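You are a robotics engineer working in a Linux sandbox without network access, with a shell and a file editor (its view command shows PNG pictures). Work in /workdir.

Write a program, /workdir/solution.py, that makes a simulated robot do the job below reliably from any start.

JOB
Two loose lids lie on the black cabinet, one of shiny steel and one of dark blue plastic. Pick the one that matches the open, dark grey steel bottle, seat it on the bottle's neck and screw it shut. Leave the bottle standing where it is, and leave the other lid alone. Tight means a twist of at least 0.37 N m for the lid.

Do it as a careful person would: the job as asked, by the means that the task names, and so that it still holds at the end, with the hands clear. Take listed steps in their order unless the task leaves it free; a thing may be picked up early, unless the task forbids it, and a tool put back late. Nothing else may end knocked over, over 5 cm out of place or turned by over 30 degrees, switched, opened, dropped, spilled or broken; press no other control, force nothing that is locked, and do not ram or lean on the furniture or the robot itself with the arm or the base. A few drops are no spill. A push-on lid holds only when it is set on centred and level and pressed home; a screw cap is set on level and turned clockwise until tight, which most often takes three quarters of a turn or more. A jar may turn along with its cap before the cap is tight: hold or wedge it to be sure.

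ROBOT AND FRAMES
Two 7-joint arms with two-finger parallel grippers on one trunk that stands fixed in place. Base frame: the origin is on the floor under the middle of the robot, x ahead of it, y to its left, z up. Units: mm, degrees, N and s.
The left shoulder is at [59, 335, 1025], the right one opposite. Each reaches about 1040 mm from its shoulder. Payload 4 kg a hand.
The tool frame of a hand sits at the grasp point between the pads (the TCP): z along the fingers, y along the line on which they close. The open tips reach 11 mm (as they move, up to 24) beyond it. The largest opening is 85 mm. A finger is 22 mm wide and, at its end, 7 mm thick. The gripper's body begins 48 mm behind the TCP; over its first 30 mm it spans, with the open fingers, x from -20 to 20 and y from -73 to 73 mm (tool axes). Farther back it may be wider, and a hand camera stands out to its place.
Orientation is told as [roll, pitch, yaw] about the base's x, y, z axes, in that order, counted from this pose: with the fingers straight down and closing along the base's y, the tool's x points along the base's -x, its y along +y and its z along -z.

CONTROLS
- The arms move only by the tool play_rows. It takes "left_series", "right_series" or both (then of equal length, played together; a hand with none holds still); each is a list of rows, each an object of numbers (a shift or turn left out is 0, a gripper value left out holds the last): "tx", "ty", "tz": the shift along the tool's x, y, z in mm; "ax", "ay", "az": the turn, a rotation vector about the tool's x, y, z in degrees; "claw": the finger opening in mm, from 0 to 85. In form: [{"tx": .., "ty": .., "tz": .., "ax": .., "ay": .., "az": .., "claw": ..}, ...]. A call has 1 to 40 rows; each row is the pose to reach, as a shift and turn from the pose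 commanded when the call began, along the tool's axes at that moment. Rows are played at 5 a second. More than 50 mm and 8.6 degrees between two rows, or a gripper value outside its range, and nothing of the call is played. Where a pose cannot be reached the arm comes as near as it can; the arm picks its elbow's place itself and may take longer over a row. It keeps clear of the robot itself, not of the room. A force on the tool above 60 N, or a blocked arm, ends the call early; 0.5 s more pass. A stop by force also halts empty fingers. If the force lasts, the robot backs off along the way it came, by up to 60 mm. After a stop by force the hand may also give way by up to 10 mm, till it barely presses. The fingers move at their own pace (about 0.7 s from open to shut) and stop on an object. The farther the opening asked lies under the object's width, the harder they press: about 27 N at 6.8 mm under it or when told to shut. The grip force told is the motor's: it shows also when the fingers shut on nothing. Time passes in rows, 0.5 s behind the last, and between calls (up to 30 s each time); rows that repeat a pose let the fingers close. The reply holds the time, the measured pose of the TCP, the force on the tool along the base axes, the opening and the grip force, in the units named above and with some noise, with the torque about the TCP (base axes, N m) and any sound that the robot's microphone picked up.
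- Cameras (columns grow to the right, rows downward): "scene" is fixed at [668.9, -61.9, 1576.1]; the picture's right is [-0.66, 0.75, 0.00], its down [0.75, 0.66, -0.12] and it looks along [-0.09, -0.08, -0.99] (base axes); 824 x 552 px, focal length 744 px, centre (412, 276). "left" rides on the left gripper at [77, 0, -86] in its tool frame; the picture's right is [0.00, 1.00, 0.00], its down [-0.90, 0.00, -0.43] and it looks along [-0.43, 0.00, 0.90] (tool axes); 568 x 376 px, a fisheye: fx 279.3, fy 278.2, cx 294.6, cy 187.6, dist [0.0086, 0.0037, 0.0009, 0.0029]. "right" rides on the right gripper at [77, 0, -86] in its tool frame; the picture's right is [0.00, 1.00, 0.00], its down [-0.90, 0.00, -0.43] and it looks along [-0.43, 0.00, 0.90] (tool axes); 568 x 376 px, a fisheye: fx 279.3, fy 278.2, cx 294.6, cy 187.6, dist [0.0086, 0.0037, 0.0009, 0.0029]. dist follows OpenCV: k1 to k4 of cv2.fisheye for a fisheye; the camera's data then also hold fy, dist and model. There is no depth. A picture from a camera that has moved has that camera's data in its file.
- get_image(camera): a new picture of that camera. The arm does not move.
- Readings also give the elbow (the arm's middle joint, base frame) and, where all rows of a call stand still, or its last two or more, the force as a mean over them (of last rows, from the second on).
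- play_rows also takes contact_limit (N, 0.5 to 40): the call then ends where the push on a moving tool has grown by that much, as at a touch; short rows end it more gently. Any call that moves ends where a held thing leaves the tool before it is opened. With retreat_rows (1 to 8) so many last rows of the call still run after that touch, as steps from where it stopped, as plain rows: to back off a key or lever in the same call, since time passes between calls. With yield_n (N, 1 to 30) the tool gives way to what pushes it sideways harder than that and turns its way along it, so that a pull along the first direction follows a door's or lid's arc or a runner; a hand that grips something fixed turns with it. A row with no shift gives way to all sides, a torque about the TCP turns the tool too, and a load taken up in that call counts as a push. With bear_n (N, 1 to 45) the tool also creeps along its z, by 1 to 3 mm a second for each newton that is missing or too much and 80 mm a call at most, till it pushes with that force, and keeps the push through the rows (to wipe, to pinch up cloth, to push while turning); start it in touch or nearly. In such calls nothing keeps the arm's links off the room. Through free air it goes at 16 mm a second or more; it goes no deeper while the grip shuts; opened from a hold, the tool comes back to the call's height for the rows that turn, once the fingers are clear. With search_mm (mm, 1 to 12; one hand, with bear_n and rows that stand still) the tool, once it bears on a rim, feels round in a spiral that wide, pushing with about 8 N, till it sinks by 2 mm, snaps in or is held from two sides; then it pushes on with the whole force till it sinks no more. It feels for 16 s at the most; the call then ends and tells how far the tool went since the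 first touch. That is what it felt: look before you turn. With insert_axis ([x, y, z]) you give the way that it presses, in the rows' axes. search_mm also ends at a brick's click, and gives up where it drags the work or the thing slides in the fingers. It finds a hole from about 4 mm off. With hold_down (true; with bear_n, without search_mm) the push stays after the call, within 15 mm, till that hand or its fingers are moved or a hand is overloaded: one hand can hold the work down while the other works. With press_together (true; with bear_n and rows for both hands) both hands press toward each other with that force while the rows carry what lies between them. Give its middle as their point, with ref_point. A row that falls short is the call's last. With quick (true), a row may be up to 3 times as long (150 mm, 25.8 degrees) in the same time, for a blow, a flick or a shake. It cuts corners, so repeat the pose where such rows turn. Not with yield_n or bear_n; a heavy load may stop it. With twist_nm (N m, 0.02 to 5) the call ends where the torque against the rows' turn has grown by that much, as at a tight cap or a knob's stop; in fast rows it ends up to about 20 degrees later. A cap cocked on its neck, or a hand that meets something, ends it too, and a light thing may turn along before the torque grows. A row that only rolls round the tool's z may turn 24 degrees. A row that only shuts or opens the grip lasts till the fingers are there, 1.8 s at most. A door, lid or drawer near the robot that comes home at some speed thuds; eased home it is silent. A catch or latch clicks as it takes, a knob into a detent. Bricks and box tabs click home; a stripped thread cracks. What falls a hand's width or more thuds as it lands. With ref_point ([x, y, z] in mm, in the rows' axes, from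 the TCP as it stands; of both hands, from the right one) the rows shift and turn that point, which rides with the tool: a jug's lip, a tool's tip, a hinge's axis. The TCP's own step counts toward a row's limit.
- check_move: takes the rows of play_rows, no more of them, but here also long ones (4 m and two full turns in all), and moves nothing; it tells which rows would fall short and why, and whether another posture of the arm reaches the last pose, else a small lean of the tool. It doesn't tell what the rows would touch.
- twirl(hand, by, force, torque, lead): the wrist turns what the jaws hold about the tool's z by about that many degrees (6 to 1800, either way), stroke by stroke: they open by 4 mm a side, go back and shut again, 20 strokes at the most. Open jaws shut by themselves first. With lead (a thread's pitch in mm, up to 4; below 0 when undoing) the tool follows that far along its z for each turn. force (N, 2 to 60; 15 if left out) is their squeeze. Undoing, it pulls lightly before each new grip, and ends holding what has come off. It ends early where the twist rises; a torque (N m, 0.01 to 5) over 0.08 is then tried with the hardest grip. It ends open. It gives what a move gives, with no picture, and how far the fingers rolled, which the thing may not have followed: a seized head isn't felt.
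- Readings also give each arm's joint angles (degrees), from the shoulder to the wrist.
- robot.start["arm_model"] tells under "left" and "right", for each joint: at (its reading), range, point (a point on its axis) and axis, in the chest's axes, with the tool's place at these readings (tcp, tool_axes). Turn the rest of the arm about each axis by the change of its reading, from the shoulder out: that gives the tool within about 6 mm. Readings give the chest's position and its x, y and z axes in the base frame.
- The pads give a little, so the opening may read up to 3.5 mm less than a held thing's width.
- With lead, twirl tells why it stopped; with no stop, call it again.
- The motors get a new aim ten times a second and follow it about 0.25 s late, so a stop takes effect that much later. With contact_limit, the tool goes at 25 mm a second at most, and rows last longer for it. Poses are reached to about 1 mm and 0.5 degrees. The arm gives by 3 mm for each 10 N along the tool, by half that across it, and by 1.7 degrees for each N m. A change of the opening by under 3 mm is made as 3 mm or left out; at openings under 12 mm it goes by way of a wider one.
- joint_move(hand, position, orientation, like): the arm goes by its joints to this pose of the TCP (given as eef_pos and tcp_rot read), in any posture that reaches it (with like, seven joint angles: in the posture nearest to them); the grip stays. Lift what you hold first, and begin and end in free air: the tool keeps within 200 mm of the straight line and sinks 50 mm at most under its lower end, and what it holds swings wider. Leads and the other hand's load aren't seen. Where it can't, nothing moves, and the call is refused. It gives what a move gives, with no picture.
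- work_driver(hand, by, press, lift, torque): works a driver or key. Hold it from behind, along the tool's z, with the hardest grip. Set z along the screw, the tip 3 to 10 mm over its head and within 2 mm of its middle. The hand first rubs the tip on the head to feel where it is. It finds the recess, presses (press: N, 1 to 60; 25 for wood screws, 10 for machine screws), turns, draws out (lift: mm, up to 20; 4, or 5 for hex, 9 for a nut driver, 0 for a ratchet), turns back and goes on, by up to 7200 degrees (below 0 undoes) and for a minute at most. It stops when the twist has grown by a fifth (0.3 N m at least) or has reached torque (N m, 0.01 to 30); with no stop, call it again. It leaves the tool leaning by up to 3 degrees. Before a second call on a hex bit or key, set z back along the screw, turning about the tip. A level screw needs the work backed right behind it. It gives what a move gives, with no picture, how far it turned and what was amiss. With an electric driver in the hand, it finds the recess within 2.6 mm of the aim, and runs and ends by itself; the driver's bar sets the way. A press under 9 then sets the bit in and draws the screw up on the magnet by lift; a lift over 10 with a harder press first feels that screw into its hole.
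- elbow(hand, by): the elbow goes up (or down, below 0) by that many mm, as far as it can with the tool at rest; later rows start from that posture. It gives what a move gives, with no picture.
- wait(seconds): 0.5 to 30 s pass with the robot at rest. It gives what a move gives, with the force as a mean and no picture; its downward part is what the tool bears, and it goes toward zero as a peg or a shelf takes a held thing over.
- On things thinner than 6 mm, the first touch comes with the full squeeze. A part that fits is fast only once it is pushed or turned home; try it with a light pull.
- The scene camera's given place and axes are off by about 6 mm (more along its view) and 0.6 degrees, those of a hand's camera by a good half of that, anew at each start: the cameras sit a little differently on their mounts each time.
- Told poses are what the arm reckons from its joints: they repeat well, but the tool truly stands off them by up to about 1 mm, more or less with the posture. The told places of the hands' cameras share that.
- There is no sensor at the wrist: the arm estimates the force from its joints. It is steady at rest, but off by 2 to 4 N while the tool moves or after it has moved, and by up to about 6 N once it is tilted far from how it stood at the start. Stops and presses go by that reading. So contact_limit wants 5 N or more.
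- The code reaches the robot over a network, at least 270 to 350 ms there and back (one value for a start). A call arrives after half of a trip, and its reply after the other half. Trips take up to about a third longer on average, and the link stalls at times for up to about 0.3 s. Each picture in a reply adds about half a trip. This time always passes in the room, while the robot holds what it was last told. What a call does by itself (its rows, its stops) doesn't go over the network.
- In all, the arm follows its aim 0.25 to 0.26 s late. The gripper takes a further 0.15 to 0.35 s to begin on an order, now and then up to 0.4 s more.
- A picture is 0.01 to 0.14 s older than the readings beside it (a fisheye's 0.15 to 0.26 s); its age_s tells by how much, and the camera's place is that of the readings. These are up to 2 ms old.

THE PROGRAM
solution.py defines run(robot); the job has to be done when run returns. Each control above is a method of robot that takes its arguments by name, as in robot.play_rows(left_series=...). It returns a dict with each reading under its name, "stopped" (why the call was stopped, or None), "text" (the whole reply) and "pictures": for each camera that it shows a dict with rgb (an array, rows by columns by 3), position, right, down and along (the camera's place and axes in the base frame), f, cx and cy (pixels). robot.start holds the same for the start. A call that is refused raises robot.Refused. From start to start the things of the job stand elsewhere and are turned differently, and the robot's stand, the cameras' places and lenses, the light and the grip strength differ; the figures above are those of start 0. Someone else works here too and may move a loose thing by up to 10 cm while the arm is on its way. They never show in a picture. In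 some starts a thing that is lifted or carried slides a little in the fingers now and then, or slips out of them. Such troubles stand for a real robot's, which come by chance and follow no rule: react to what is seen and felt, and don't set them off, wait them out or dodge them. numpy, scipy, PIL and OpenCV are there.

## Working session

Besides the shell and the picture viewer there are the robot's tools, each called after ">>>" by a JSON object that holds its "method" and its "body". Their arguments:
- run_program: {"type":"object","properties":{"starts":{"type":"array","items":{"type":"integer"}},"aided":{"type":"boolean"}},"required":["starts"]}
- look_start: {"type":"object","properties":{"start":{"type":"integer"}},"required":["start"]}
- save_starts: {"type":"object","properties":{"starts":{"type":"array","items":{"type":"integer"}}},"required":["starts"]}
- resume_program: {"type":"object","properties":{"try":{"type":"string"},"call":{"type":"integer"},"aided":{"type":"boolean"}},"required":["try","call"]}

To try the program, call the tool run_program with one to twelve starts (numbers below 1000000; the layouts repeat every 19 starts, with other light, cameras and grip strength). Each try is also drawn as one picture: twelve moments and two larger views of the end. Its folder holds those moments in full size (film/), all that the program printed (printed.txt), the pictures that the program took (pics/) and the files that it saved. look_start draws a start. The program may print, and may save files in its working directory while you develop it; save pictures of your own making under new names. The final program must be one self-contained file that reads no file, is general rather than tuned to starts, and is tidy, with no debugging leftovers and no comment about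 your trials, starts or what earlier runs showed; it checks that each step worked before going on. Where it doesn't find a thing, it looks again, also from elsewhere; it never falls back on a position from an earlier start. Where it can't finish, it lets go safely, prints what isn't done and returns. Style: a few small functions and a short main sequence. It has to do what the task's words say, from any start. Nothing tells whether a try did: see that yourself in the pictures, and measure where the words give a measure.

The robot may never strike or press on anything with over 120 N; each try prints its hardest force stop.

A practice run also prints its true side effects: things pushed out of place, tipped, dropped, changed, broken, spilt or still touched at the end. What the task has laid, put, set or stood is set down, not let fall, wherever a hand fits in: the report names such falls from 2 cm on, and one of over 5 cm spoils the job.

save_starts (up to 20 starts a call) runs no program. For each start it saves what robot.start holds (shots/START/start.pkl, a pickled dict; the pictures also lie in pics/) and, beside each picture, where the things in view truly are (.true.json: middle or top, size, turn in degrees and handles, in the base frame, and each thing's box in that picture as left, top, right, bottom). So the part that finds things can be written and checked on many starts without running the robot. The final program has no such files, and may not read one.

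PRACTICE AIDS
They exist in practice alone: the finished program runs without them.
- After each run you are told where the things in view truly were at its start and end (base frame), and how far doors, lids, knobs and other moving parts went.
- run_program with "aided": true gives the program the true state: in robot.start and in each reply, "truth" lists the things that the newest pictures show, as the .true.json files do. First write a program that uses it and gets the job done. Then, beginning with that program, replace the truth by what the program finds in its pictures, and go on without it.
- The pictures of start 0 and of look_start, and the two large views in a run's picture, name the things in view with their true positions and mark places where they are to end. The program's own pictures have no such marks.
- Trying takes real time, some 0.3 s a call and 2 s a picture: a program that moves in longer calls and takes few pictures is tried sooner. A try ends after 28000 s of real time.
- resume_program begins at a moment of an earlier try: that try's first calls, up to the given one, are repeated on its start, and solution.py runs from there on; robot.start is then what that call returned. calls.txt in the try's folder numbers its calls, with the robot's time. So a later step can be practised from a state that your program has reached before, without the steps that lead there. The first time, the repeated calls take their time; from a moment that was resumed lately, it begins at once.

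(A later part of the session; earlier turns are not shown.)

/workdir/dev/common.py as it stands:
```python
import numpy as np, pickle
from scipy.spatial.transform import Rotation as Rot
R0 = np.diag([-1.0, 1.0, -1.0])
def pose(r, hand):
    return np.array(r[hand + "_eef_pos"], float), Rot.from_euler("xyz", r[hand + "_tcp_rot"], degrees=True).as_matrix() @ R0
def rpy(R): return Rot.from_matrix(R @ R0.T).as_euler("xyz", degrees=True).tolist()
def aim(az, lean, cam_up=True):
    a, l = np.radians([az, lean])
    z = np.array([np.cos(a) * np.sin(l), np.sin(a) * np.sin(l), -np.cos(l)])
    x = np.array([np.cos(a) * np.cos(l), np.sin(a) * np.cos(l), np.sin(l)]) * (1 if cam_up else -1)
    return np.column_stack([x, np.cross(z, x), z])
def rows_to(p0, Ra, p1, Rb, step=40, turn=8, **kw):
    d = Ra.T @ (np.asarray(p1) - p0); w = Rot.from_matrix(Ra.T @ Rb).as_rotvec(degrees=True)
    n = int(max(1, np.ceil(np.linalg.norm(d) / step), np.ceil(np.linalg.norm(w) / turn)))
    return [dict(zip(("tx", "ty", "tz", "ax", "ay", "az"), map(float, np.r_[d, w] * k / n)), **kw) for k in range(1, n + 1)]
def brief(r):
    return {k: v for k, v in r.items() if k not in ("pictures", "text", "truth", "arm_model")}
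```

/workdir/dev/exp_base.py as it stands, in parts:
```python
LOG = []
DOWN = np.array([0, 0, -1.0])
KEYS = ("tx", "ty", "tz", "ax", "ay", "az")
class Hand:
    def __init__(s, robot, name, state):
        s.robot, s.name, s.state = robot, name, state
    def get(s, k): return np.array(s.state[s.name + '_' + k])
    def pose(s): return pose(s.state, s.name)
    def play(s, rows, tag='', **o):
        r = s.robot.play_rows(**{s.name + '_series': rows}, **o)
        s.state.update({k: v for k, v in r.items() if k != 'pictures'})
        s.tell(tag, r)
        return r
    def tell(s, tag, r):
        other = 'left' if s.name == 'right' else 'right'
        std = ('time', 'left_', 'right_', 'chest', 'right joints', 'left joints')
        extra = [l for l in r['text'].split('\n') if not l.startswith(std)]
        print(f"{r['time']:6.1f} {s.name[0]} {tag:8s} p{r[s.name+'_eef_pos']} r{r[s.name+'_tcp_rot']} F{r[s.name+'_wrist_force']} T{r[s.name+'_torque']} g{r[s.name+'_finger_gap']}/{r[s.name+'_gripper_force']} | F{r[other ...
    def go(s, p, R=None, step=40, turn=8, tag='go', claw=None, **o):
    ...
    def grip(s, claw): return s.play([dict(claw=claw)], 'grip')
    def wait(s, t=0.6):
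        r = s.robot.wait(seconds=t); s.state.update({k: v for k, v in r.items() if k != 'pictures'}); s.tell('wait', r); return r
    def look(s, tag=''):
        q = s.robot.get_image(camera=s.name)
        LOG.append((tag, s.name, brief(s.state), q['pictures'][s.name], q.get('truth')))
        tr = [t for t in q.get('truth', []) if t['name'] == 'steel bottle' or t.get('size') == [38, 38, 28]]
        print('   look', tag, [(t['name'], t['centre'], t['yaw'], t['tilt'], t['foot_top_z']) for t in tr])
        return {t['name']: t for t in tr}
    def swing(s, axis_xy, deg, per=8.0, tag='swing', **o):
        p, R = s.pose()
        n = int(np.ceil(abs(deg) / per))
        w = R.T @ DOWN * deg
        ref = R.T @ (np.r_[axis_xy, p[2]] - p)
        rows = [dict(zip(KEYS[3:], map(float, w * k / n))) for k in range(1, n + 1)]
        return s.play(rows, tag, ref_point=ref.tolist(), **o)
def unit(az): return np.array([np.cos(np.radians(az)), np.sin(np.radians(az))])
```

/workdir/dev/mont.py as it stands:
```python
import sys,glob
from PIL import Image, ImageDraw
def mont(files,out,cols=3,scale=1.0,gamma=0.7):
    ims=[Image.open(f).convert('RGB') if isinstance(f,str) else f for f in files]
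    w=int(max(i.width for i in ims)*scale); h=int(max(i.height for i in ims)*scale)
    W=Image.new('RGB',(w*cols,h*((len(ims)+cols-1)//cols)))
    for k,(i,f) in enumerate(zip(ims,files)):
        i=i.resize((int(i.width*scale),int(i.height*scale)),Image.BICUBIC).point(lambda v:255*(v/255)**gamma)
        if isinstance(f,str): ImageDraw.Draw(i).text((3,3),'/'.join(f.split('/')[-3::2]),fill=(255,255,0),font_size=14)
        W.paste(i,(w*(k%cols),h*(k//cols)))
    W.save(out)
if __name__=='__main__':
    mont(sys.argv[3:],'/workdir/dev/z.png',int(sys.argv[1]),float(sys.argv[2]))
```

>>> {"method": "run_program", "body": {"starts": [0], "aided": true}}

```text
start 0: the program ran to its end; ended at 57 s after 39 calls; force stops 0; side effects: flask is still touched; flask/cap is still touched; picture: runs/003_start0/film.png
truly, at the start (base frame, mm): steel bottle middle [731.0, -56.0, 701.0], turned -174.0 degrees; leather camera bag flap middle [598.0, 223.0, 784.0], turned to 41.8 degrees (shut 0.0, open 120.0); filament printer power switch middle [520.0, -449.0, 741.0], turned to -0.0 degrees (shut 0.0, open 36.0); filament printer home button middle [498.0, -483.0, 737.0], slid to -0.0 (shut 0.0, open 2.0); leather camera bag middle [598.0, 223.0, 655.0], turned -43.0 degrees; lid middle [792.0, 170.0, 741.0], turned -45.0 degrees; filament printer load button middle [476.0, -505.0, 737.0], slid to -0.0 (shut 0.0, open 2.0); camera bag strap middle [525.0, 154.0, 604.0]; filament printer unload button middle [454.0, -527.0, 737.0], slid to -0.0 (shut 0.0, open 2.0); print head middle [716.0, -573.0, 990.0], slid to 0.0 (shut 0.0, open 240.0); printer second feed tube middle [636.0, -615.0, 1096.0]; filament printer file button middle [432.0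, -549.0, 737.0], slid to -0.0 (shut 0.0, open 2.0); printer feed tube middle [646.0, -619.0, 1125.0]; air conditioner louver middle [945.0, 280.0, 1055.0], slid to 0.0 (shut 0.0, open 30.0); filament printer print button middle [410.0, -571.0, 737.0], slid to -0.0 (shut 0.0, open 2.0)
truly, at the end (base frame, mm): steel bottle middle [732.0, -56.0, 702.0], turned -174.0 degrees; lid middle [730.0, -57.0, 837.0], turned -33.0 degrees; lid middle [788.0, -131.0, 586.0], turned -45.0 degrees; grease tub middle [898.0, -77.0, 605.0], turned -45.0 degrees; lid middle [792.0, 170.0, 741.0], turned -45.0 degrees; small glass jar middle [921.0, 56.0, 634.0], turned -45.0 degrees; rubbing alcohol bottle middle [792.0, 170.0, 663.0], turned -45.0 degrees; spray bottle middle [842.0, -283.0, 712.0], turned 155.0 degrees; small glass jar middle [965.0, 11.0, 634.0], turned -45.0 degrees; spray bottle trigger middle [869.0, -296.0, 800.0], turned to -0.0 degrees (shut 0.0, open 20.0); wall hook middle [966.0, -148.0, 587.0], turned -45.0 degrees; small glass jar middle [1008.0, -31.0, 634.0], turned -45.0 degrees; leather camera bag flap middle [598.0, 223.0, 784.0], turned to 41.8 degrees (shut 0.0, open 120.0); leather camera bag middle [598.0, 223.0, 655.0], turned -43.0 degrees; camera bag strap middle [525.0, 154.0, 604.0]; lint roller middle [1047.0, -99.0, 683.0], turned -45.0 degrees
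truly, parts that move: leather camera bag flap turns from 0 (shut) to 120 (open) degrees: 41.8 at the start, 41.8 to 41.8 on the way, 41.8 at the end; filament printer power switch turns from 0 (shut) to 36 (open) degrees: -0 at the start, -0 to -0 on the way, -0 at the end; filament printer home button slides from 0 (shut) to 2 (open) mm: -0 at the start, -0 to -0 on the way, -0 at the end; filament printer load button slides from 0 (shut) to 2 (open) mm: -0 at the start, -0 to -0 on the way, -0 at the end; filament printer unload button slides from 0 (shut) to 2 (open) mm: -0 at the start, -0 to -0 on the way, -0 at the end; print head slides from 0 (shut) to 240 (open) mm: 0 at the start, 0 to 0 on the way, 0 at the end; filament printer file button slides from 0 (shut) to 2 (open) mm: -0 at the start, -0 to -0 on the way, -0 at the end; air conditioner louver slides from 0 (shut) to 30 (open) mm: 0 at the start, 0 to 0 on the way, 0 at the end
 -67.9, -27.9] F[0.6, 1.3, 0.8] T[-0.15, 0.02, -0.32] g85.0/0.1 | F[1.2, 1.0, 1.1] T[-0.05, 0.14, 0.12] 
  39.6 l wait     p[651.3, -14.1, 769.1] r[-0.1, -67.9, -27.9] F[0.4, 1.6, 0.8] T[-0.22, 0.03, -0.42] g85.0/0.2 | F[1.2, 1.1, 1.1] T[-0.04, 0.13, 0.11] 
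   look stand [('steel bottle', [731.0, -56.0, 701.0], -174.0, 0, [580.0, 823.0]), ('lid', [691.0, -73.0, 871.0], -33.0, 0, [857.0, 885.0])]
[59.8, 74.0, 39.8, 112.8, -0.3, -63.6, 138.3] [270.0, -17.0, 1136.9]
  42.5 l go       p[728.6, -53.9, 738.6] r[-0.1, -67.9, -27.9] F[-1.7, 0.7, 1.4] T[-0.04, -0.13, -0.12] g85.0/0.0 | F[1.2, 1.0, 1.1] T[-0.03, 0.13, 0.13] 
  44.0 l wait     p[728.4, -54.2, 739.0] r[-0.1, -67.9, -27.9] F[-1.2, 0.7, 1.2] T[-0.07, -0.13, -0.08] g85.0/0.0 | F[1.2, 1.0, 1.1] T[-0.03, 0.13, 0.12] 
[55.4, 78.9, 39.3, 93.8, 0.2, -51.1, 137.8] [299.8, -7.1, 1102.1]
  45.9 l grip     p[728.3, -54.4, 739.1] r[0.1, -68.0, -28.1] F[-1.6, 1.2, 1.3] T[-0.07, -0.07, -0.14] g61.2/26.8 | F[1.2, 0.9, 1.1] T[-0.02, 0.13, 0.14] 
  47.4 l wait     p[728.3, -54.4, 739.1] r[0.0, -68.0, -28.1] F[-1.6, 1.2, 1.3] T[-0.08, -0.06, -0.13] g61.2/26.8 | F[1.2, 1.0, 1.1] T[-0.02, 0.13, 0.13] 
   look hold [('steel bottle', [732.0, -56.0, 702.0], -174.0, 0, [580.0, 823.0]), ('lid', [691.0, -73.0, 871.0], -33.0, 0, [857.0, 885.0])]
   look held bottle [('steel bottle', [732.0, -56.0, 702.0], -174.0, 0, [580.0, 823.0]), ('lid', [691.0, -73.0, 871.0], -33.0, 0, [857.0, 885.0])]
  50.4 r go       p[724.6, -59.4, 861.9] r[0.2, 39.9, -157.8] F[0.6, 1.3, 1.5] T[0.13, 0.52, 0.32] g37.1/26.8 | F[-1.7, 1.0, 1.5] T[-0.11, -0.07, -0.12] 
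  51.8 r wait     p[723.9, -58.6, 861.9] r[0.2, 39.8, -157.7] F[1.2, 0.1, 1.1] T[0.29, 0.5, 0.48] g37.1/27.1 | F[-1.7, 1.3, 1.3] T[-0.07, -0.06, -0.11] 
   look over [('steel bottle', [731.0, -56.0, 702.0], -174.0, 0, [580.0, 823.0]), ('lid', [730.0, -57.0, 847.0], -33.0, 0, [833.0, 862.0])]
  55.1 r go       p[724.7, -57.9, 851.3] r[0.1, 40.3, -157.7] F[1.9, 0.8, 2.0] T[-0.05, 0.6, 0.3] g37.1/26.7 | F[-1.6, 1.5, 1.7] T[-0.11, -0.04, -0.16] ["stopped in row 10 (right hand): the force on the tool changed by as much as was asked; the commanded pose now lies on the row's line, as far along as the tool got"]
  56.5 r wait     p[723.5, -58.6, 851.4] r[0.3, 39.9, -157.6] F[3.0, 0.6, 0.9] T[0.01, 0.52, 0.36] g37.1/26.6 | F[-1.7, 1.3, 1.8] T[-0.09, 0.03, -0.2] 
   look touch [('steel bottle', [732.0, -56.0, 702.0], -174.0, 0, [580.0, 823.0]), ('lid', [730.0, -57.0, 837.0], -33.0, 0, [823.0, 851.0])]
```

```bash
cd /workdir; head -28 runs/003_start0/printed.txt | cut -c1-230; tail -8 runs/003_start0/calls.txt; python3 dev/mont.py 3 0.95 $(ls runs/003_start0/pics/*.png | tail -n +4)
```

```text
   3.2 r go       p[492.9, -228.0, 1014.7] r[-0.1, 0.1, -90.1] F[1.3, -0.3, -0.5] T[0.07, 0.47, 0.18] g85.0/0.0 | F[0.5, -1.2, -0.5] T[0.15, 0.05, 0.03] 
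   5.8 r go       p[493.0, -227.1, 1014.1] r[0.0, 0.0, -154.9] F[1.3, -0.3, 0.0] T[0.05, 0.4, 0.31] g85.0/0.0 | F[0.4, -1.2, -0.6] T[0.17, 0.05, 0.03] 
   7.9 r go       p[600.7, -60.4, 930.2] r[0.2, 39.9, -154.9] F[0.8, -0.8, 1.0] T[0.06, 0.35, 0.3] g60.5/0.1 | F[0.4, -1.1, -0.7] T[0.26, 0.02, 0.03] 
   9.3 r wait     p[600.4, -60.6, 929.9] r[0.2, 40.0, -154.8] F[1.0, -0.3, 0.7] T[-0.02, 0.32, 0.34] g60.5/0.0 | F[0.4, -1.2, -0.7] T[0.27, 0.01, 0.03] 
   look far [('steel bottle', [731.0, -56.0, 701.0], -174.0, 0, [580.0, 823.0]), ('lid', [632.0, -4.0, 594.0], -45.0, 0, [580.0, 608.0])]
  11.7 r go       p[586.1, -12.0, 759.7] r[-0.1, 40.1, -170.3] F[2.0, 0.2, 1.6] T[0.12, 0.54, 0.19] g60.5/0.0 | F[0.7, -1.3, -0.8] T[0.27, -0.12, 0.03] 
  13.1 r go       p[585.2, -12.4, 660.3] r[0.0, 40.0, -169.9] F[1.7, 0.1, 0.5] T[0.19, 0.46, 0.29] g60.5/0.0 | F[0.4, -1.4, -1.4] T[0.29, -0.09, -0.04] 
  14.7 r wait     p[585.1, -12.8, 660.8] r[0.0, 39.9, -169.9] F[2.2, -0.3, 0.5] T[0.25, 0.52, 0.35] g60.5/0.1 | F[0.3, -1.4, -1.4] T[0.29, -0.1, -0.04] 
   look near [('steel bottle', [731.0, -56.0, 701.0], -174.0, 0, [580.0, 823.0]), ('lid', [632.0, -4.0, 594.0], -45.0, 0, [580.0, 608.0])]
  17.0 r go       p[625.8, -4.7, 607.8] r[0.0, 39.9, -169.9] F[0.9, -0.2, 1.5] T[0.04, 0.26, 0.37] g59.8/0.1 | F[0.3, -1.5, -1.3] T[0.32, -0.1, -0.03] 
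  18.5 r wait     p[625.3, -4.5, 608.4] r[0.0, 39.9, -169.9] F[0.8, -0.2, 1.6] T[0.04, 0.24, 0.38] g59.8/0.1 | F[0.3, -1.4, -1.2] T[0.3, -0.11, -0.05] 
   look at [('steel bottle', [731.0, -56.0, 701.0], -174.0, 0, [580.0, 823.0]), ('lid', [632.0, -4.0, 594.0], -45.0, 0, [580.0, 608.0])]
  21.1 r grip     p[625.3, -4.6, 608.3] r[0.0, 39.9, -169.9] F[0.8, -0.2, 1.6] T[0.04, 0.24, 0.37] g37.1/26.8 | F[0.3, -1.4, -1.2] T[0.3, -0.1, -0.03] 
  22.5 r wait     p[625.3, -4.6, 608.3] r[0.0, 39.9, -169.9] F[0.8, -0.1, 1.5] T[0.04, 0.24, 0.36] g37.1/26.9 | F[0.3, -1.4, -1.3] T[0.31, -0.09, -0.02] 
   look held [('steel bottle', [731.0, -56.0, 701.0], -174.0, 0, [580.0, 823.0]), ('lid', [632.0, -4.0, 594.0], -45.0, 0, [580.0, 608.0])]
  24.6 r go       p[595.1, -11.1, 700.5] r[0.0, 39.9, -169.8] F[0.8, 2.1, -0.7] T[-0.11, 0.14, 0.21] g37.1/26.4 | F[0.4, -1.0, -1.4] T[0.23, -0.08, -0.09] 
  26.5 r go       p[595.7, -10.0, 880.3] r[0.0, 40.0, -169.8] F[2.3, 0.0, 0.5] T[-0.06, 0.39, 0.16] g37.1/26.3 | F[0.9, -0.8, -1.1] T[0.26, -0.06, -0.06] 
  27.9 r wait     p[595.5, -10.1, 879.5] r[0.0, 39.9, -169.8] F[2.3, 0.1, 0.6] T[-0.07, 0.4, 0.15] g37.1/27.0 | F[0.8, -0.7, -1.1] T[0.25, -0.06, -0.05] 
   look up [('steel bottle', [731.0, -56.0, 701.0], -174.0, 0, [580.0, 823.0]), ('lid', [602.0, -9.0, 865.0], -45.0, 0, [851.0, 879.0])]
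  29.9 r go       p[683.6, -73.7, 885.3] r[0.0, 40.2, -158.0] F[2.2, 0.5, 0.6] T[-0.06, 0.29, 0.06] g37.1/26.9 | F[-0.5, -0.5, -0.7] T[0.07, -0.23, -0.16] 
  31.3 r wait     p[684.6, -74.7, 885.4] r[0.1, 40.3, -158.2] F[1.3, 0.5, 0.5] T[-0.05, 0.21, 0.08] g37.1/26.8 | F[-0.3, -0.7, -0.9] T[0.08, -0.23, -0.13] 
   look hover [('steel bottle', [731.0, -56.0, 701.0], -174.0, 0, [580.0, 823.0]), ('lid', [691.0, -73.0, 871.0], -33.0, 0, [857.0, 885.0])]
  36.5 l go       p[598.0, 14.4, 900.9] r[0.1, -67.9, -28.1] F[-1.5, 2.7, 0.1] T[-0.35, -0.09, -0.26] g85.0/0.0 | F[1.4, 0.5, 1.0] T[0.0, 0.12, 0.18] 
[64.3, 52.6, 45.8, 128.9, 10.4, -60.9, 141.1] [213.0, 29.9, 1277.1]
  38.1 l go       p[651.5, -14.2, 768.8] r[-0.1, -67.9, -27.9] F[0.6, 1.3, 0.8] T[-0.15, 0.02, -0.32] g85.0/0.1 | F[1.2, 1.0, 1.1] T[-0.05, 0.14, 0.12] 
  39.6 l wait     p[651.3, -14.1, 769.1] r[-0.1, -67.9, -27.9] F[0.4, 1.6, 0.8] T[-0.22, 0.03, -0.42] g85.0/0.2 | F[1.2, 1.1, 1.1] T[-0.04, 0.13, 0.11] 
   look stand [('steel bottle', [731.0, -56.0, 701.0], -174.0, 0, [580.0, 823.0]), ('lid', [691.0, -73.0, 871.0], -33.0, 0, [857.0, 885.0])]
[59.8, 74.0, 39.8, 112.8, -0.3, -63.6, 138.3] [270.0, -17.0, 1136.9]
32 48.2 s get_image
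33 48.6 s get_image
34 50.4 s play_rows
35 51.8 s wait
36 52.2 s get_image
37 55.1 s play_rows
38 56.5 s wait
39 56.9 s get_image
```

View /workdir/dev/z.png

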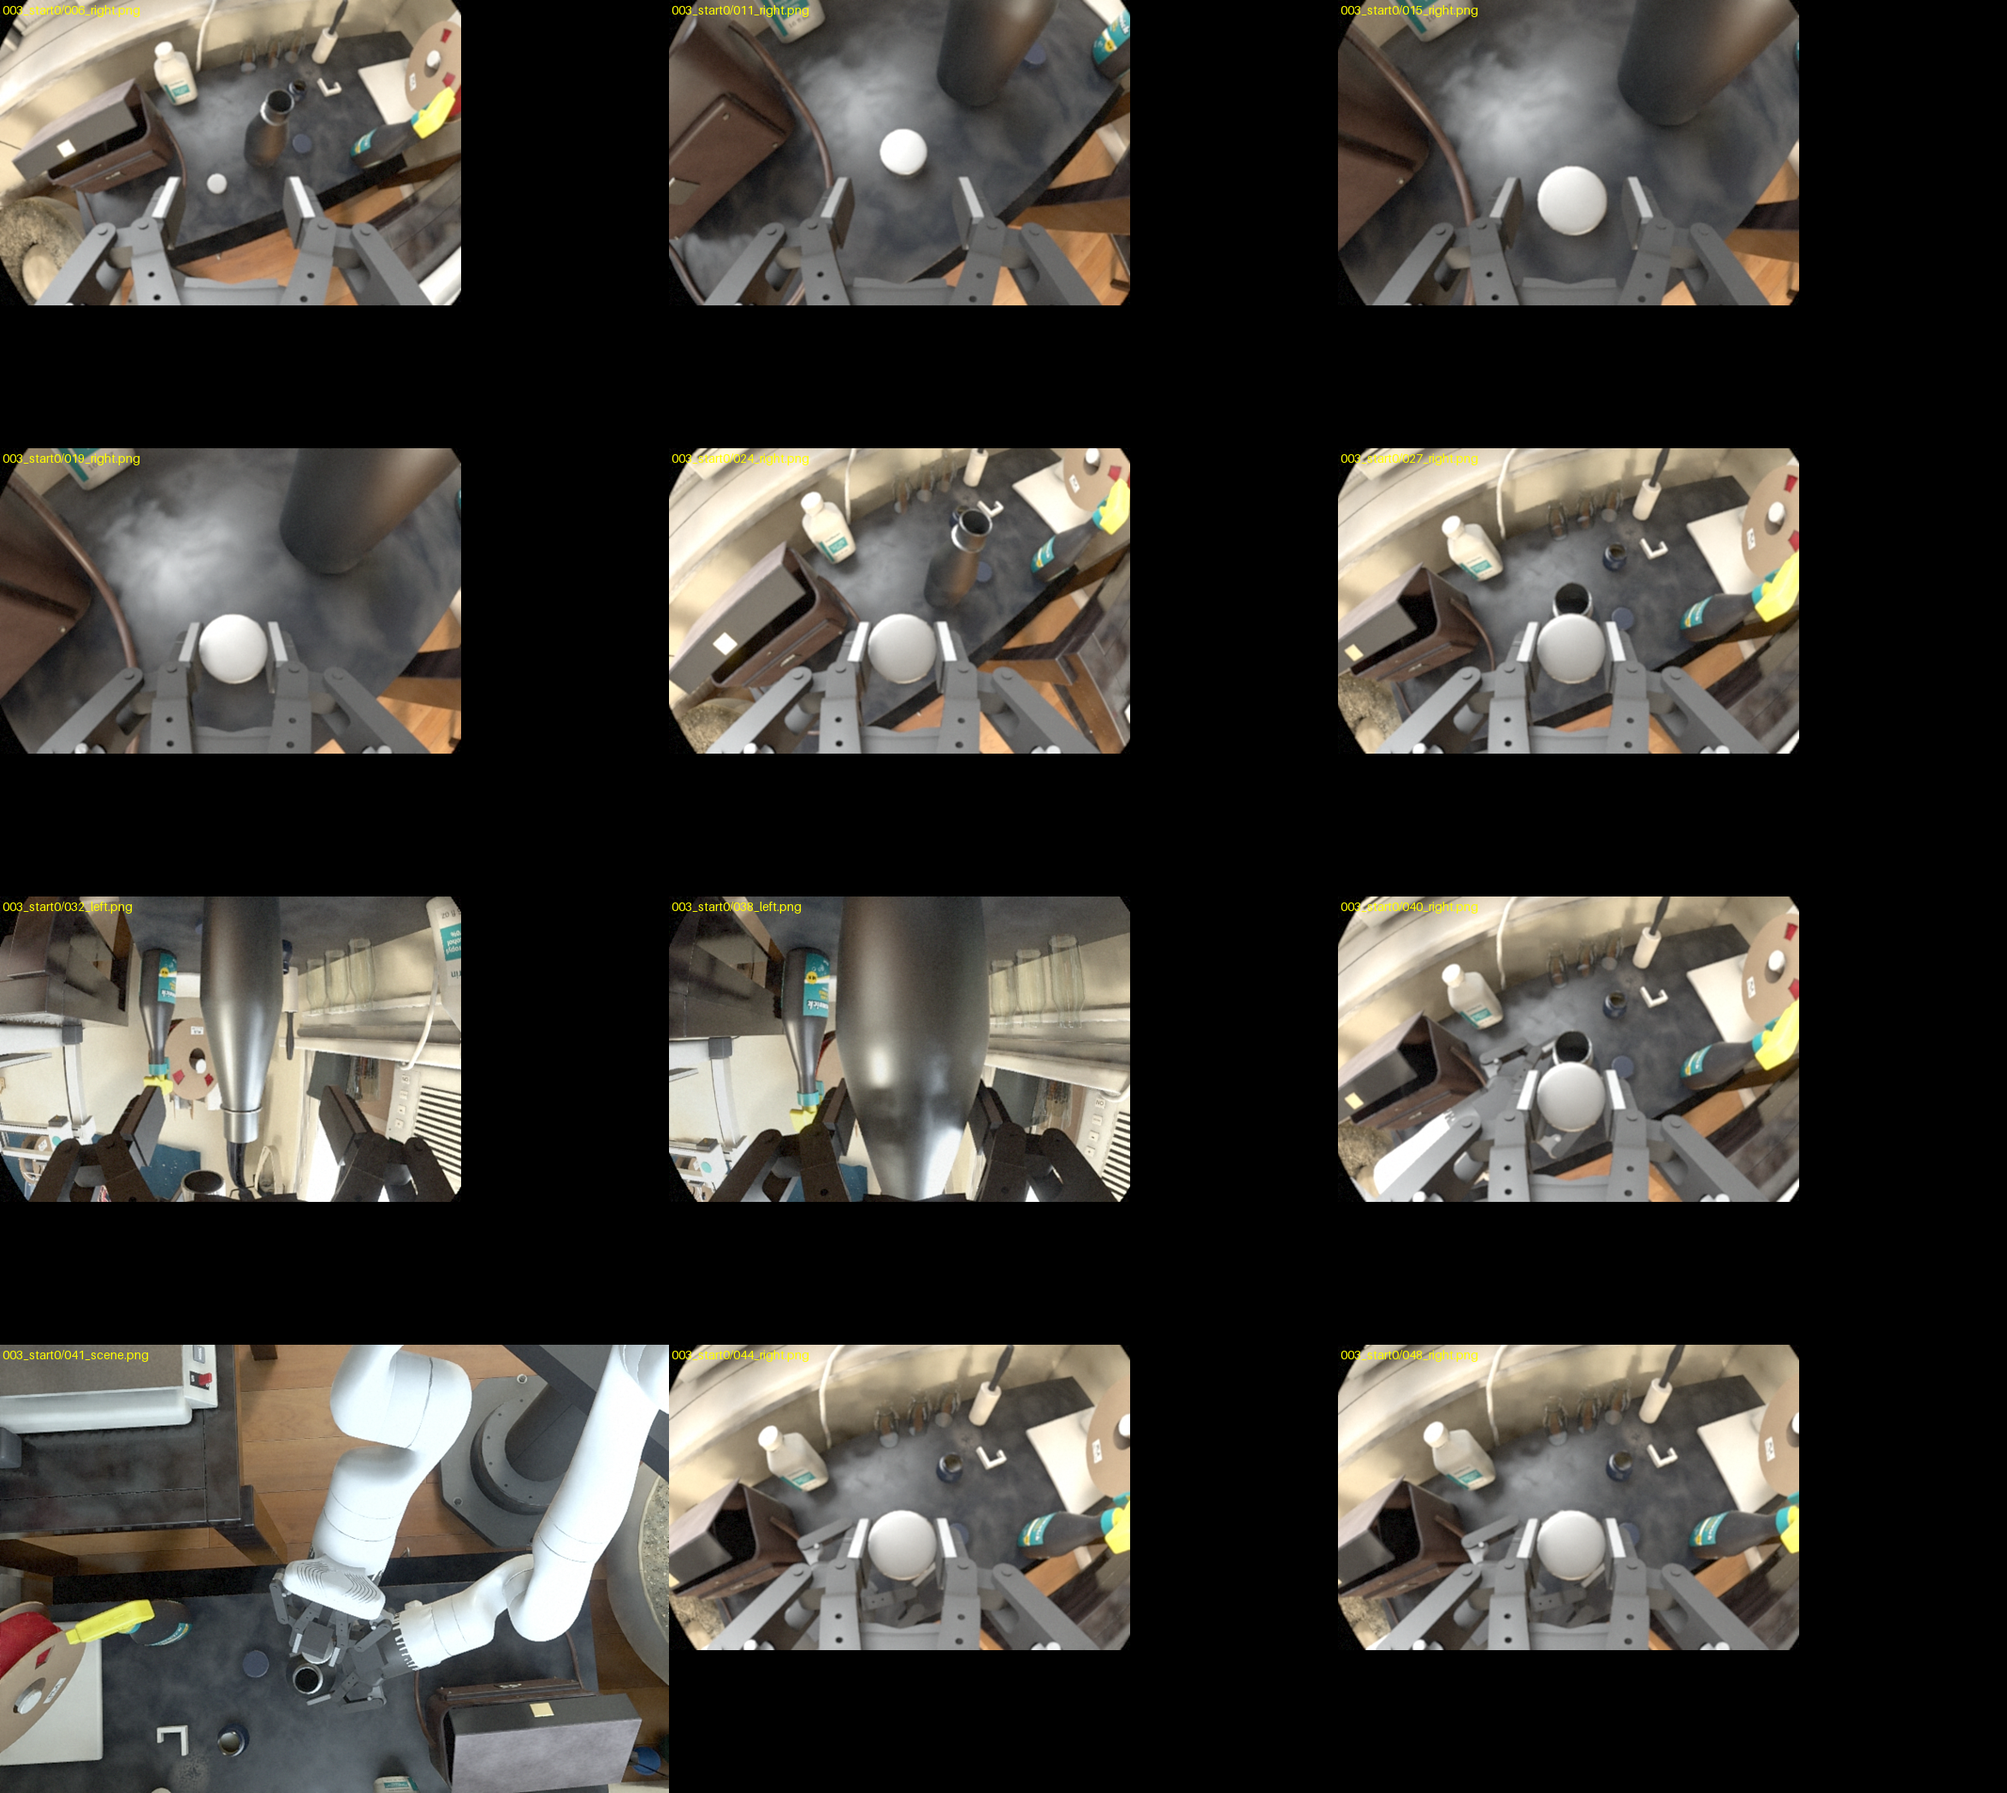

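```bash
cd /workdir; cat dev/common.py dev/exp_base.py > solution.py; cat >> solution.py <<'EOF'
def run(robot):
    try: main(robot)
    finally: pickle.dump(LOG, open('log.pkl', 'wb'))
def main(robot):
    st = {}
    S, H = Hand(robot, 'right', st), Hand(robot, 'left', st)
    S.wait()
    p, R = S.pose()
    ax = (R.T @ DOWN).tolist()
    S.play([{}] * 5, 'search', bear_n=8, search_mm=4, insert_axis=ax); S.wait(); T = S.look('searched')
    for k in range(7):
        p, R = S.pose()
        az = np.degrees(np.arctan2(R[1, 2], R[0, 2]))
        c = p[:2] + 7 * unit(az)
        S.swing(c, az + 10, tag='turn', twist_nm=0.4, bear_n=6, insert_axis=ax); S.wait(); S.look('turned')
        S.grip(50); S.wait(); S.look('open')
        p, R = S.pose()
        az = np.degrees(np.arctan2(R[1, 2], R[0, 2]))
        S.swing(c, az - 60, tag='back'); S.grip(0); S.wait()
EOF
```

```text
(no output)
```

>>> {"method": "resume_program", "body": {"try": "003_start0", "call": 39, "aided": true}}

```text
start 0: the program ran to its end; ended at 167 s after 67 calls; force stops 0; side effects: flask is still touched; flask/cap is still touched; picture: runs/004_start0/film.png
truly, at the start (base frame, mm): steel bottle middle [731.0, -56.0, 701.0], turned -174.0 degrees; leather camera bag flap middle [598.0, 223.0, 784.0], turned to 41.8 degrees (shut 0.0, open 120.0); filament printer power switch middle [520.0, -449.0, 741.0], turned to -0.0 degrees (shut 0.0, open 36.0); filament printer home button middle [498.0, -483.0, 737.0], slid to -0.0 (shut 0.0, open 2.0); leather camera bag middle [598.0, 223.0, 655.0], turned -43.0 degrees; lid middle [792.0, 170.0, 741.0], turned -45.0 degrees; filament printer load button middle [476.0, -505.0, 737.0], slid to -0.0 (shut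 0.0, open 2.0); camera bag strap middle [525.0, 154.0, 604.0]; filament printer unload button middle [454.0, -527.0, 737.0], slid to -0.0 (shut 0.0, open 2.0); print head middle [716.0, -573.0, 990.0], slid to 0.0 (shut 0.0, open 240.0); printer second feed tube middle [636.0, -615.0, 1096.0]; filament printer file button middle [432.0, -549.0, 737.0], slid to -0.0 (shut 0.0, open 2.0); printer feed tube middle [646.0, -619.0, 1125.0]; air conditioner louver middle [945.0, 280.0, 1055.0], slid to 0.0 (shut 0.0, open 30.0); filament printer print button middle [410.0, -571.0, 737.0], slid to -0.0 (shut 0.0, open 2.0)
truly, at the end (base frame, mm): steel bottle middle [754.0, -60.0, 702.0], turned -175.0 degrees; lid middle [714.0, -36.0, 803.0], turned 94.0 degrees; lid middle [788.0, -131.0, 586.0], turned -45.0 degrees; grease tub middle [898.0, -77.0, 605.0], turned -45.0 degrees; lid middle [792.0, 170.0, 741.0], turned -45.0 degrees; small glass jar middle [921.0, 56.0, 634.0], turned -45.0 degrees; rubbing alcohol bottle middle [792.0, 170.0, 663.0], turned -45.0 degrees; spray bottle middle [842.0, -283.0, 712.0], turned 155.0 degrees; small glass jar middle [965.0, 11.0, 634.0], turned -45.0 degrees; leather camera bag flap middle [598.0, 223.0, 784.0], turned to 41.8 degrees (shut 0.0, open 120.0); wall hook middle [966.0, -148.0, 587.0], turned -45.0 degrees; small glass jar middle [1008.0, -31.0, 634.0], turned -45.0 degrees; leather camera bag middle [598.0, 223.0, 655.0], turned -43.0 degrees; lint roller middle [1047.0, -99.0, 683.0], turned -45.0 degrees; camera bag strap middle [525.0, 154.0, 604.0]; glass of soil middle [1090.0, 70.0, 818.0], turned -45.0 degrees
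truly, parts that move: leather camera bag flap turns from 0 (shut) to 120 (open) degrees: 41.8 at the start, 41.8 to 41.8 on the way, 41.8 at the end; filament printer power switch turns from 0 (shut) to 36 (open) degrees: -0 at the start, -0 to -0 on the way, -0 at the end; filament printer home button slides from 0 (shut) to 2 (open) mm: -0 at the start, -0 to -0 on the way, -0 at the end; filament printer load button slides from 0 (shut) to 2 (open) mm: -0 at the start, -0 to -0 on the way, -0 at the end; filament printer unload button slides from 0 (shut) to 2 (open) mm: -0 at the start, -0 to -0 on the way, -0 at the end; print head slides from 0 (shut) to 240 (open) mm: 0 at the start, 0 to 0 on the way, 0 at the end; filament printer file button slides from 0 (shut) to 2 (open) mm: -0 at the start, -0 to -0 on the way, -0 at the end; air conditioner louver slides from 0 (shut) to 30 (open) mm: 0 at the start, 0 to 0 on the way, 0 at the end
ttle', [747.0, -57.0, 703.0], -172.0, 21, [571.0, 834.0]), ('lid', [712.0, -38.0, 807.0], 120.0, 21, [784.0, 829.0])]
 146.1 r grip     p[711.5, -41.0, 808.9] r[29.1, 26.6, -96.6] F[3.7, 0.0, 1.5] T[0.08, 0.63, 0.26] g50.4/0.1 | F[-2.3, 3.9, 5.3] T[-0.09, -0.34, -0.37] 
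 147.6 r wait     p[711.4, -40.8, 808.8] r[29.1, 26.6, -96.6] F[3.8, -0.1, 1.6] T[0.08, 0.63, 0.26] g50.0/0.0 | F[-2.3, 3.9, 5.3] T[-0.09, -0.34, -0.37] 
   look open [('steel bottle', [747.0, -57.0, 702.0], -172.0, 21, [571.0, 834.0]), ('lid', [711.0, -39.0, 807.0], 120.0, 21, [784.0, 829.0])]
 150.1 r back     p[712.1, -44.6, 807.9] r[29.2, 26.6, -69.1] F[1.3, 1.1, 0.8] T[0.12, 0.3, 0.38] g50.4/0.1 | F[-1.6, 3.2, 5.7] T[-0.03, -0.23, -0.3] 
 151.5 r grip     p[710.3, -43.8, 808.4] r[28.0, 27.0, -69.7] F[-1.4, 0.4, 1.4] T[0.01, 0.71, 0.46] g39.5/27.0 | F[1.4, 1.6, 5.0] T[0.04, -0.03, -0.12] 
 152.9 r wait     p[710.2, -43.8, 808.4] r[28.0, 27.1, -69.7] F[-1.6, 0.3, 1.6] T[-0.02, 0.73, 0.48] g39.2/26.3 | F[1.6, 1.6, 5.0] T[0.03, -0.05, -0.13] 
 155.1 r turn     p[707.2, -42.5, 805.0] r[30.5, 25.0, -105.4] F[1.3, 0.1, 0.7] T[0.2, 0.56, 0.07] g38.5/26.9 | F[-0.1, 1.8, 4.8] T[-0.25, 0.1, -0.25] ['stopped in row 7 (right hand): the torque grew by the amount asked; the commanded pose is now the measured one']
 156.6 r wait     p[707.2, -41.8, 804.6] r[30.6, 24.8, -105.3] F[1.2, 0.4, 1.0] T[0.29, 0.68, 0.07] g38.5/27.1 | F[-0.7, 1.7, 5.3] T[-0.15, 0.16, -0.21] 
   look turned [('steel bottle', [753.0, -61.0, 701.0], -174.0, 25, [571.0, 832.0]), ('lid', [712.0, -38.0, 802.0], 94.0, 25, [779.0, 826.0])]
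 158.4 r grip     p[711.2, -43.7, 806.1] r[31.8, 24.4, -104.8] F[4.6, -1.0, -0.9] T[0.27, 0.16, 0.28] g49.3/0.2 | F[-2.9, 2.8, 4.4] T[-0.31, -0.38, -0.31] 
 159.8 r wait     p[711.2, -44.1, 806.1] r[31.8, 24.6, -104.9] F[4.8, -0.8, -1.2] T[0.21, 0.13, 0.28] g49.3/0.0 | F[-2.7, 2.7, 4.7] T[-0.27, -0.29, -0.3] 
   look open [('steel bottle', [752.0, -61.0, 701.0], -174.0, 25, [571.0, 832.0]), ('lid', [711.0, -38.0, 802.0], 94.0, 25, [779.0, 826.0])]
 162.8 r back     p[711.7, -37.1, 809.4] r[31.5, 25.1, -63.8] F[0.3, 4.5, 5.4] T[0.24, 0.65, 0.31] g50.0/0.0 | F[0.1, -2.0, 4.9] T[-0.07, -0.14, -0.04] 
 164.9 r grip     p[711.3, -40.5, 808.2] r[31.4, 25.1, -63.8] F[-1.8, 1.7, 5.5] T[-0.18, 0.79, 0.22] g40.9/27.0 | F[2.4, 2.0, 4.4] T[-0.27, 0.0, -0.34] 
 166.3 r wait     p[711.3, -40.5, 808.1] r[31.4, 25.1, -63.7] F[-1.9, 1.7, 5.6] T[-0.19, 0.79, 0.21] g40.9/26.5 | F[2.4, 2.1, 4.4] T[-0.29, 0.01, -0.34]
```

```bash
cd /workdir; head -40 runs/004_start0/printed.txt | cut -c1-380
```

```text
  58.5 r wait     p[723.5, -58.5, 851.4] r[0.3, 39.9, -157.6] F[2.9, 0.6, 1.1] T[0.0, 0.53, 0.36] g37.1/26.5 | F[-1.6, 1.2, 1.8] T[-0.11, 0.03, -0.18] 
  68.4 r search   p[726.7, -58.0, 830.1] r[-0.2, 39.5, -158.0] F[1.0, 0.9, 2.2] T[0.17, 0.48, 0.23] g37.1/26.7 | F[-0.5, 0.1, 3.9] T[-0.08, 0.0, -0.21] ['the right tool went since the first touch: [2.2, -0.2, -21.3]', 'stopped in row 5 (right hand): it sank and bears again, or is held from two sides; the commanded pose is now the measured one']
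  69.9 r wait     p[726.7, -57.9, 830.2] r[-0.2, 39.5, -158.1] F[1.0, 0.7, 1.9] T[0.19, 0.49, 0.17] g37.1/26.8 | F[-0.6, 0.3, 3.2] T[-0.09, 0.0, -0.18] 
   look searched [('steel bottle', [732.0, -56.0, 702.0], -173.0, 0, [580.0, 823.0]), ('lid', [733.0, -56.0, 816.0], -32.0, 0, [801.0, 830.0])]
  73.6 r turn     p[726.6, -54.6, 829.6] r[0.1, 39.6, 169.9] F[-0.8, -1.4, 8.1] T[0.06, 0.42, 0.09] g37.1/27.0 | F[0.3, 2.2, 2.0] T[-0.31, 0.2, -0.38] 
  75.0 r wait     p[726.7, -54.7, 829.6] r[0.0, 39.7, 169.8] F[-0.9, -1.4, 7.6] T[0.07, 0.38, 0.06] g37.1/26.5 | F[0.8, 2.3, 1.7] T[-0.3, 0.19, -0.36] 
   look turned [('steel bottle', [732.0, -56.0, 702.0], -173.0, 0, [580.0, 824.0]), ('lid', [733.0, -56.0, 815.0], -64.0, 1, [801.0, 830.0])]
  77.3 r grip     p[726.6, -54.8, 829.7] r[0.0, 39.8, 169.7] F[1.6, -0.4, 1.8] T[0.31, 0.43, 0.13] g50.0/0.1 | F[-0.5, 2.1, 2.1] T[-0.22, 0.16, -0.29] 
  78.7 r wait     p[726.5, -54.9, 829.6] r[0.0, 39.8, 169.7] F[1.6, -0.4, 1.8] T[0.32, 0.42, 0.13] g50.0/0.1 | F[-0.6, 2.0, 1.9] T[-0.22, 0.18, -0.29] 
   look open [('steel bottle', [732.0, -56.0, 702.0], -173.0, 0, [580.0, 823.0]), ('lid', [733.0, -56.0, 815.0], -64.0, 0, [801.0, 829.0])]
  82.1 r back     p[730.3, -60.5, 825.9] r[-0.2, 39.7, -119.9] F[1.5, 1.1, 0.2] T[-0.05, 0.49, 0.31] g50.0/0.0 | F[-1.0, 2.1, 1.6] T[-0.14, 0.23, -0.25] 
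  83.7 r grip     p[730.2, -60.2, 825.5] r[-0.4, 39.7, -120.0] F[-0.4, 1.7, 0.6] T[0.01, 0.42, 0.3] g37.1/27.1 | F[0.1, 0.7, 1.5] T[-0.08, 0.1, -0.3] 
  85.1 r wait     p[730.2, -60.3, 825.5] r[-0.5, 39.7, -120.0] F[-0.7, 1.9, 0.6] T[0.01, 0.43, 0.31] g37.1/26.6 | F[0.4, 0.4, 2.0] T[-0.11, 0.09, -0.31] 
  87.7 r turn     p[727.2, -55.4, 823.7] r[-0.3, 39.9, 168.9] F[0.7, -2.0, 3.9] T[-0.2, 0.68, 0.17] g37.1/27.2 | F[1.2, 1.8, 3.4] T[-0.27, 0.13, -0.38] 
  89.1 r wait     p[727.2, -55.2, 823.7] r[-0.2, 39.9, 169.0] F[0.2, -1.9, 4.4] T[-0.16, 0.67, 0.19] g37.1/26.8 | F[1.7, 1.5, 3.5] T[-0.23, 0.13, -0.38] 
   look turned [('steel bottle', [732.0, -56.0, 702.0], -172.0, 0, [580.0, 824.0]), ('lid', [733.0, -57.0, 815.0], -136.0, 1, [800.0, 829.0])]
  91.5 r grip     p[727.0, -55.3, 824.0] r[-0.2, 40.0, 169.0] F[2.1, -0.8, 0.7] T[0.23, 0.46, 0.18] g50.0/0.0 | F[0.1, 1.8, 3.7] T[-0.16, 0.05, -0.3] 
  92.9 r wait     p[726.9, -55.3, 823.8] r[-0.2, 40.0, 169.0] F[2.2, -0.8, 0.7] T[0.25, 0.47, 0.19] g50.0/0.0 | F[0.0, 1.8, 3.7] T[-0.17, 0.05, -0.28] 
   look open [('steel bottle', [732.0, -56.0, 702.0], -172.0, 0, [580.0, 823.0]), ('lid', [732.0, -56.0, 814.0], -136.0, 0, [800.0, 829.0])]
  97.0 r back     p[731.7, -57.5, 819.8] r[-0.5, 40.1, -120.2] F[0.5, 0.4, 1.2] T[-0.06, 0.26, 0.35] g50.0/0.1 | F[-0.4, 1.9, 4.4] T[-0.1, 0.14, -0.35] 
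  98.5 r grip     p[731.4, -57.2, 819.9] r[-0.7, 40.2, -120.2] F[0.7, 1.0, 1.4] T[-0.04, 0.51, 0.35] g37.1/27.2 | F[1.1, 0.7, 3.8] T[-0.1, 0.12, -0.31] 
  99.9 r wait     p[731.5, -57.4, 819.9] r[-0.7, 40.2, -120.2] F[0.6, 1.0, 1.4] T[-0.04, 0.51, 0.36] g37.1/26.1 | F[1.2, 0.6, 3.8] T[-0.09, 0.1, -0.3] 
 103.0 r turn     p[729.9, -53.0, 818.5] r[-0.8, 40.7, 168.5] F[-0.3, -1.6, 4.6] T[-0.13, 0.23, 0.04] g37.4/26.8 | F[2.7, 1.2, 5.8] T[-0.28, 0.08, -0.11] 
 104.4 r wait     p[729.9, -52.9, 818.5] r[-0.8, 40.6, 168.5] F[-0.5, -1.6, 4.8] T[-0.16, 0.22, 0.05] g37.4/27.1 | F[3.1, 1.1, 5.1] T[-0.27, 0.1, -0.16] 
   look turned [('steel bottle', [732.0, -54.0, 702.0], -169.0, 0, [580.0, 823.0]), ('lid', [732.0, -53.0, 814.0], 152.0, 0, [800.0, 828.0])]
 107.4 r grip     p[730.9, -53.6, 818.1] r[-0.9, 40.6, 168.4] F[2.5, 1.7, 0.2] T[-0.07, 0.44, -0.06] g50.4/0.1 | F[2.0, 0.7, 6.1] T[0.07, 0.06, -0.26] 
 108.8 r wait     p[730.8, -53.5, 818.2] r[-0.9, 40.6, 168.4] F[2.4, 1.7, 0.2] T[-0.09, 0.44, -0.07] g50.4/0.1 | F[2.0, 0.7, 6.0] T[0.07, 0.05, -0.26] 
   look open [('steel bottle', [731.0, -54.0, 702.0], -169.0, 0, [580.0, 823.0]), ('lid', [731.0, -54.0, 814.0], 152.0, 0, [800.0, 828.0])]
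 112.4 r back     p[734.0, -54.4, 813.7] r[-1.5, 40.3, -121.6] F[1.1, 0.1, 0.4] T[0.22, 0.41, 0.46] g50.4/0.1 | F[1.4, 1.0, 5.8] T[0.11, -0.06, -0.31] 
 114.4 r grip     p[732.7, -52.5, 814.3] r[-1.5, 40.3, -121.6] F[-1.8, -0.5, 2.3] T[0.24, 0.39, 0.51] g37.1/27.0 | F[3.1, -0.3, 5.4] T[0.02, 0.19, -0.09] 
 115.8 r wait     p[732.5, -52.8, 814.3] r[-1.4, 40.3, -121.4] F[-0.9, 0.2, 1.9] T[0.28, 0.4, 0.47] g37.1/25.8 | F[2.5, -0.6, 5.3] T[0.1, 0.09, -0.02] 
 117.7 r turn     p[726.3, -49.6, 813.6] r[15.6, 37.1, -121.1] F[2.3, -0.2, 2.5] T[0.43, 0.53, 0.07] g40.9/25.3 | F[-2.5, 1.7, 2.9] T[-0.6, -0.26, -0.11] ['stopped in row 6 (right hand): the torque grew by the amount asked; the commanded pose is now the measured one']
 119.2 r wait     p[726.4, -49.4, 813.6] r[15.6, 37.1, -121.1] F[2.1, 0.6, 2.8] T[0.6, 0.61, 0.07] g40.9/24.6 | F[-2.2, 0.6, 1.4] T[-0.32, -0.26, -0.15] 
   look turned [('steel bottle', [731.0, -56.0, 703.0], -170.0, 3, [579.0, 827.0]), ('lid', [725.0, -52.0, 815.0], 146.0, 3, [799.0, 830.0])]
 121.0 r grip     p[729.6, -51.8, 813.4] r[16.6, 36.7, -120.7] F[6.3, 0.1, 2.9] T[0.07, 0.55, 0.23] g49.7/0.0 | F[-4.2, 1.6, 1.9] T[-0.23, -0.23, -0.35] 
 122.4 r wait     p[729.6, -51.8, 813.5] r[16.6, 36.7, -120.7] F[6.3, 0.0, 2.8] T[0.06, 0.56, 0.23] g49.7/0.1 | F[-4.2, 1.6, 1.8] T[-0.23, -0.21, -0.35] 
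   look open [('steel bottle', [730.0, -56.0, 703.0], -170.0, 3, [579.0, 827.0]), ('lid', [724.0, -52.0, 815.0], 146.0, 3, [799.0, 830.0])]
 125.1 r back     p[730.6, -52.1, 813.4] r[16.5, 36.7, -93.3] F[-0.1, 0.1, 1.4] T[-0.07, 0.19, 0.18] g50.4/0.0 | F[-0.2, 1.1, 0.8] T[-0.25, -0.04, -0.35] 
 127.0 r grip     p[727.9, -49.4, 814.3] r[15.5, 37.1, -93.5] F[-2.5, -0.4, 2.7] T[0.34, 0.84, 0.51] g41.3/26.3 | F[2.3, 1.3, 1.2] T[-0.37, 0.1, -0.2] 
 128.5 r wait     p[727.9, -49.4, 814.3] r[15.5, 37.0, -93.5] F[-2.6, -0.4, 2.7] T[0.32, 0.84, 0.52] g41.3/27.1 | F[2.4, 1.3, 1.1] T[-0.37, 0.09, -0.2] 
```

```bash
cd /workdir; python3 - <<'EOF'
s=open('dev/exp_base.py').read()
s=s.replace("""        s.robot, s.name, s.state = robot, name, state
""","""        s.robot, s.name, s.state = robot, name, state
        s.cmd = None
""")
s=s.replace("""g{r[s.name+'_finger_gap']}/{r[s.name+'_gripper_force']} |""","""g{r[s.name+'_finger_gap']} q{[round(a) for a in r[s.name+'_joint angles']]} |""")
s+='''
def path(s, poses, tag='path', claw=None, **o):
    p0, Ra = s.cmd or s.pose()
    rows = []
    pa, Rb = p0, Ra
    for p, R in poses:
        w = Rot.from_matrix(Rb.T @ R).as_rotvec()
        n = int(max(1, np.ceil(np.linalg.norm(p - pa) / 30), np.ceil(np.degrees(np.linalg.norm(w)) / 8.3)))
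        for k in range(1, n + 1):
            pk, Rk = pa + (p - pa) * k / n, Rb @ Rot.from_rotvec(w * k / n).as_matrix()
            rows.append(dict(zip(KEYS, map(float, np.r_[Ra.T @ (pk - p0), Rot.from_matrix(Ra.T @ Rk).as_rotvec(degrees=True)]))))
        pa, Rb = p, R
    r = s.play(rows, tag, **o)
    s.cmd = s.pose() if r['stopped'] else poses[-1]
    return r
def at(c, az, lean):
    R = aim(az, lean); return c - 18 * R[:, 2], R
def arc(c, a0, a1, lean, drop=0, per=7):
    n = int(np.ceil(abs(a1 - a0) / per))
    return [at(c + DOWN * drop * k / n, a0 + (a1 - a0) * k / n, lean) for k in range(1, n + 1)]
'''
open('dev/exp_base.py','w').write(s)
EOF
cat dev/common.py dev/exp_base.py > solution.py; cat >> solution.py <<'EOF'
def run(robot):
    try: main(robot)
    finally: pickle.dump(LOG, open('log.pkl', 'wb'))
def main(robot):
    st = {}
    S, H = Hand(robot, 'right', st), Hand(robot, 'left', st)
    S.wait()
    p, R = S.pose()
    ax = (R.T @ DOWN).tolist()
    S.play([{}] * 5, 'search', bear_n=8, search_mm=4, insert_axis=ax); T = S.look('searched')
    S.cmd = S.pose()
    S.grip(50)
    c = np.array([732.4, -56, 816.0]); lean = 22
    path(S, [at(c - DOWN * 10, 22, lean)]); 
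    a0, a1 = 52, -8
    path(S, arc(c, 22, a0, lean))
    for k in range(12):
        S.grip(0)
        r = path(S, arc(c, a0, a1, lean, 0.5), 'turn', twist_nm=0.6); S.look('turned')
        c = c + DOWN * 0.4
        S.grip(50)
        if r['stopped']: break
        path(S, arc(c, a1, a0, lean), 'back')
    S.look('end')
EOF
```

```text
(no output)
```

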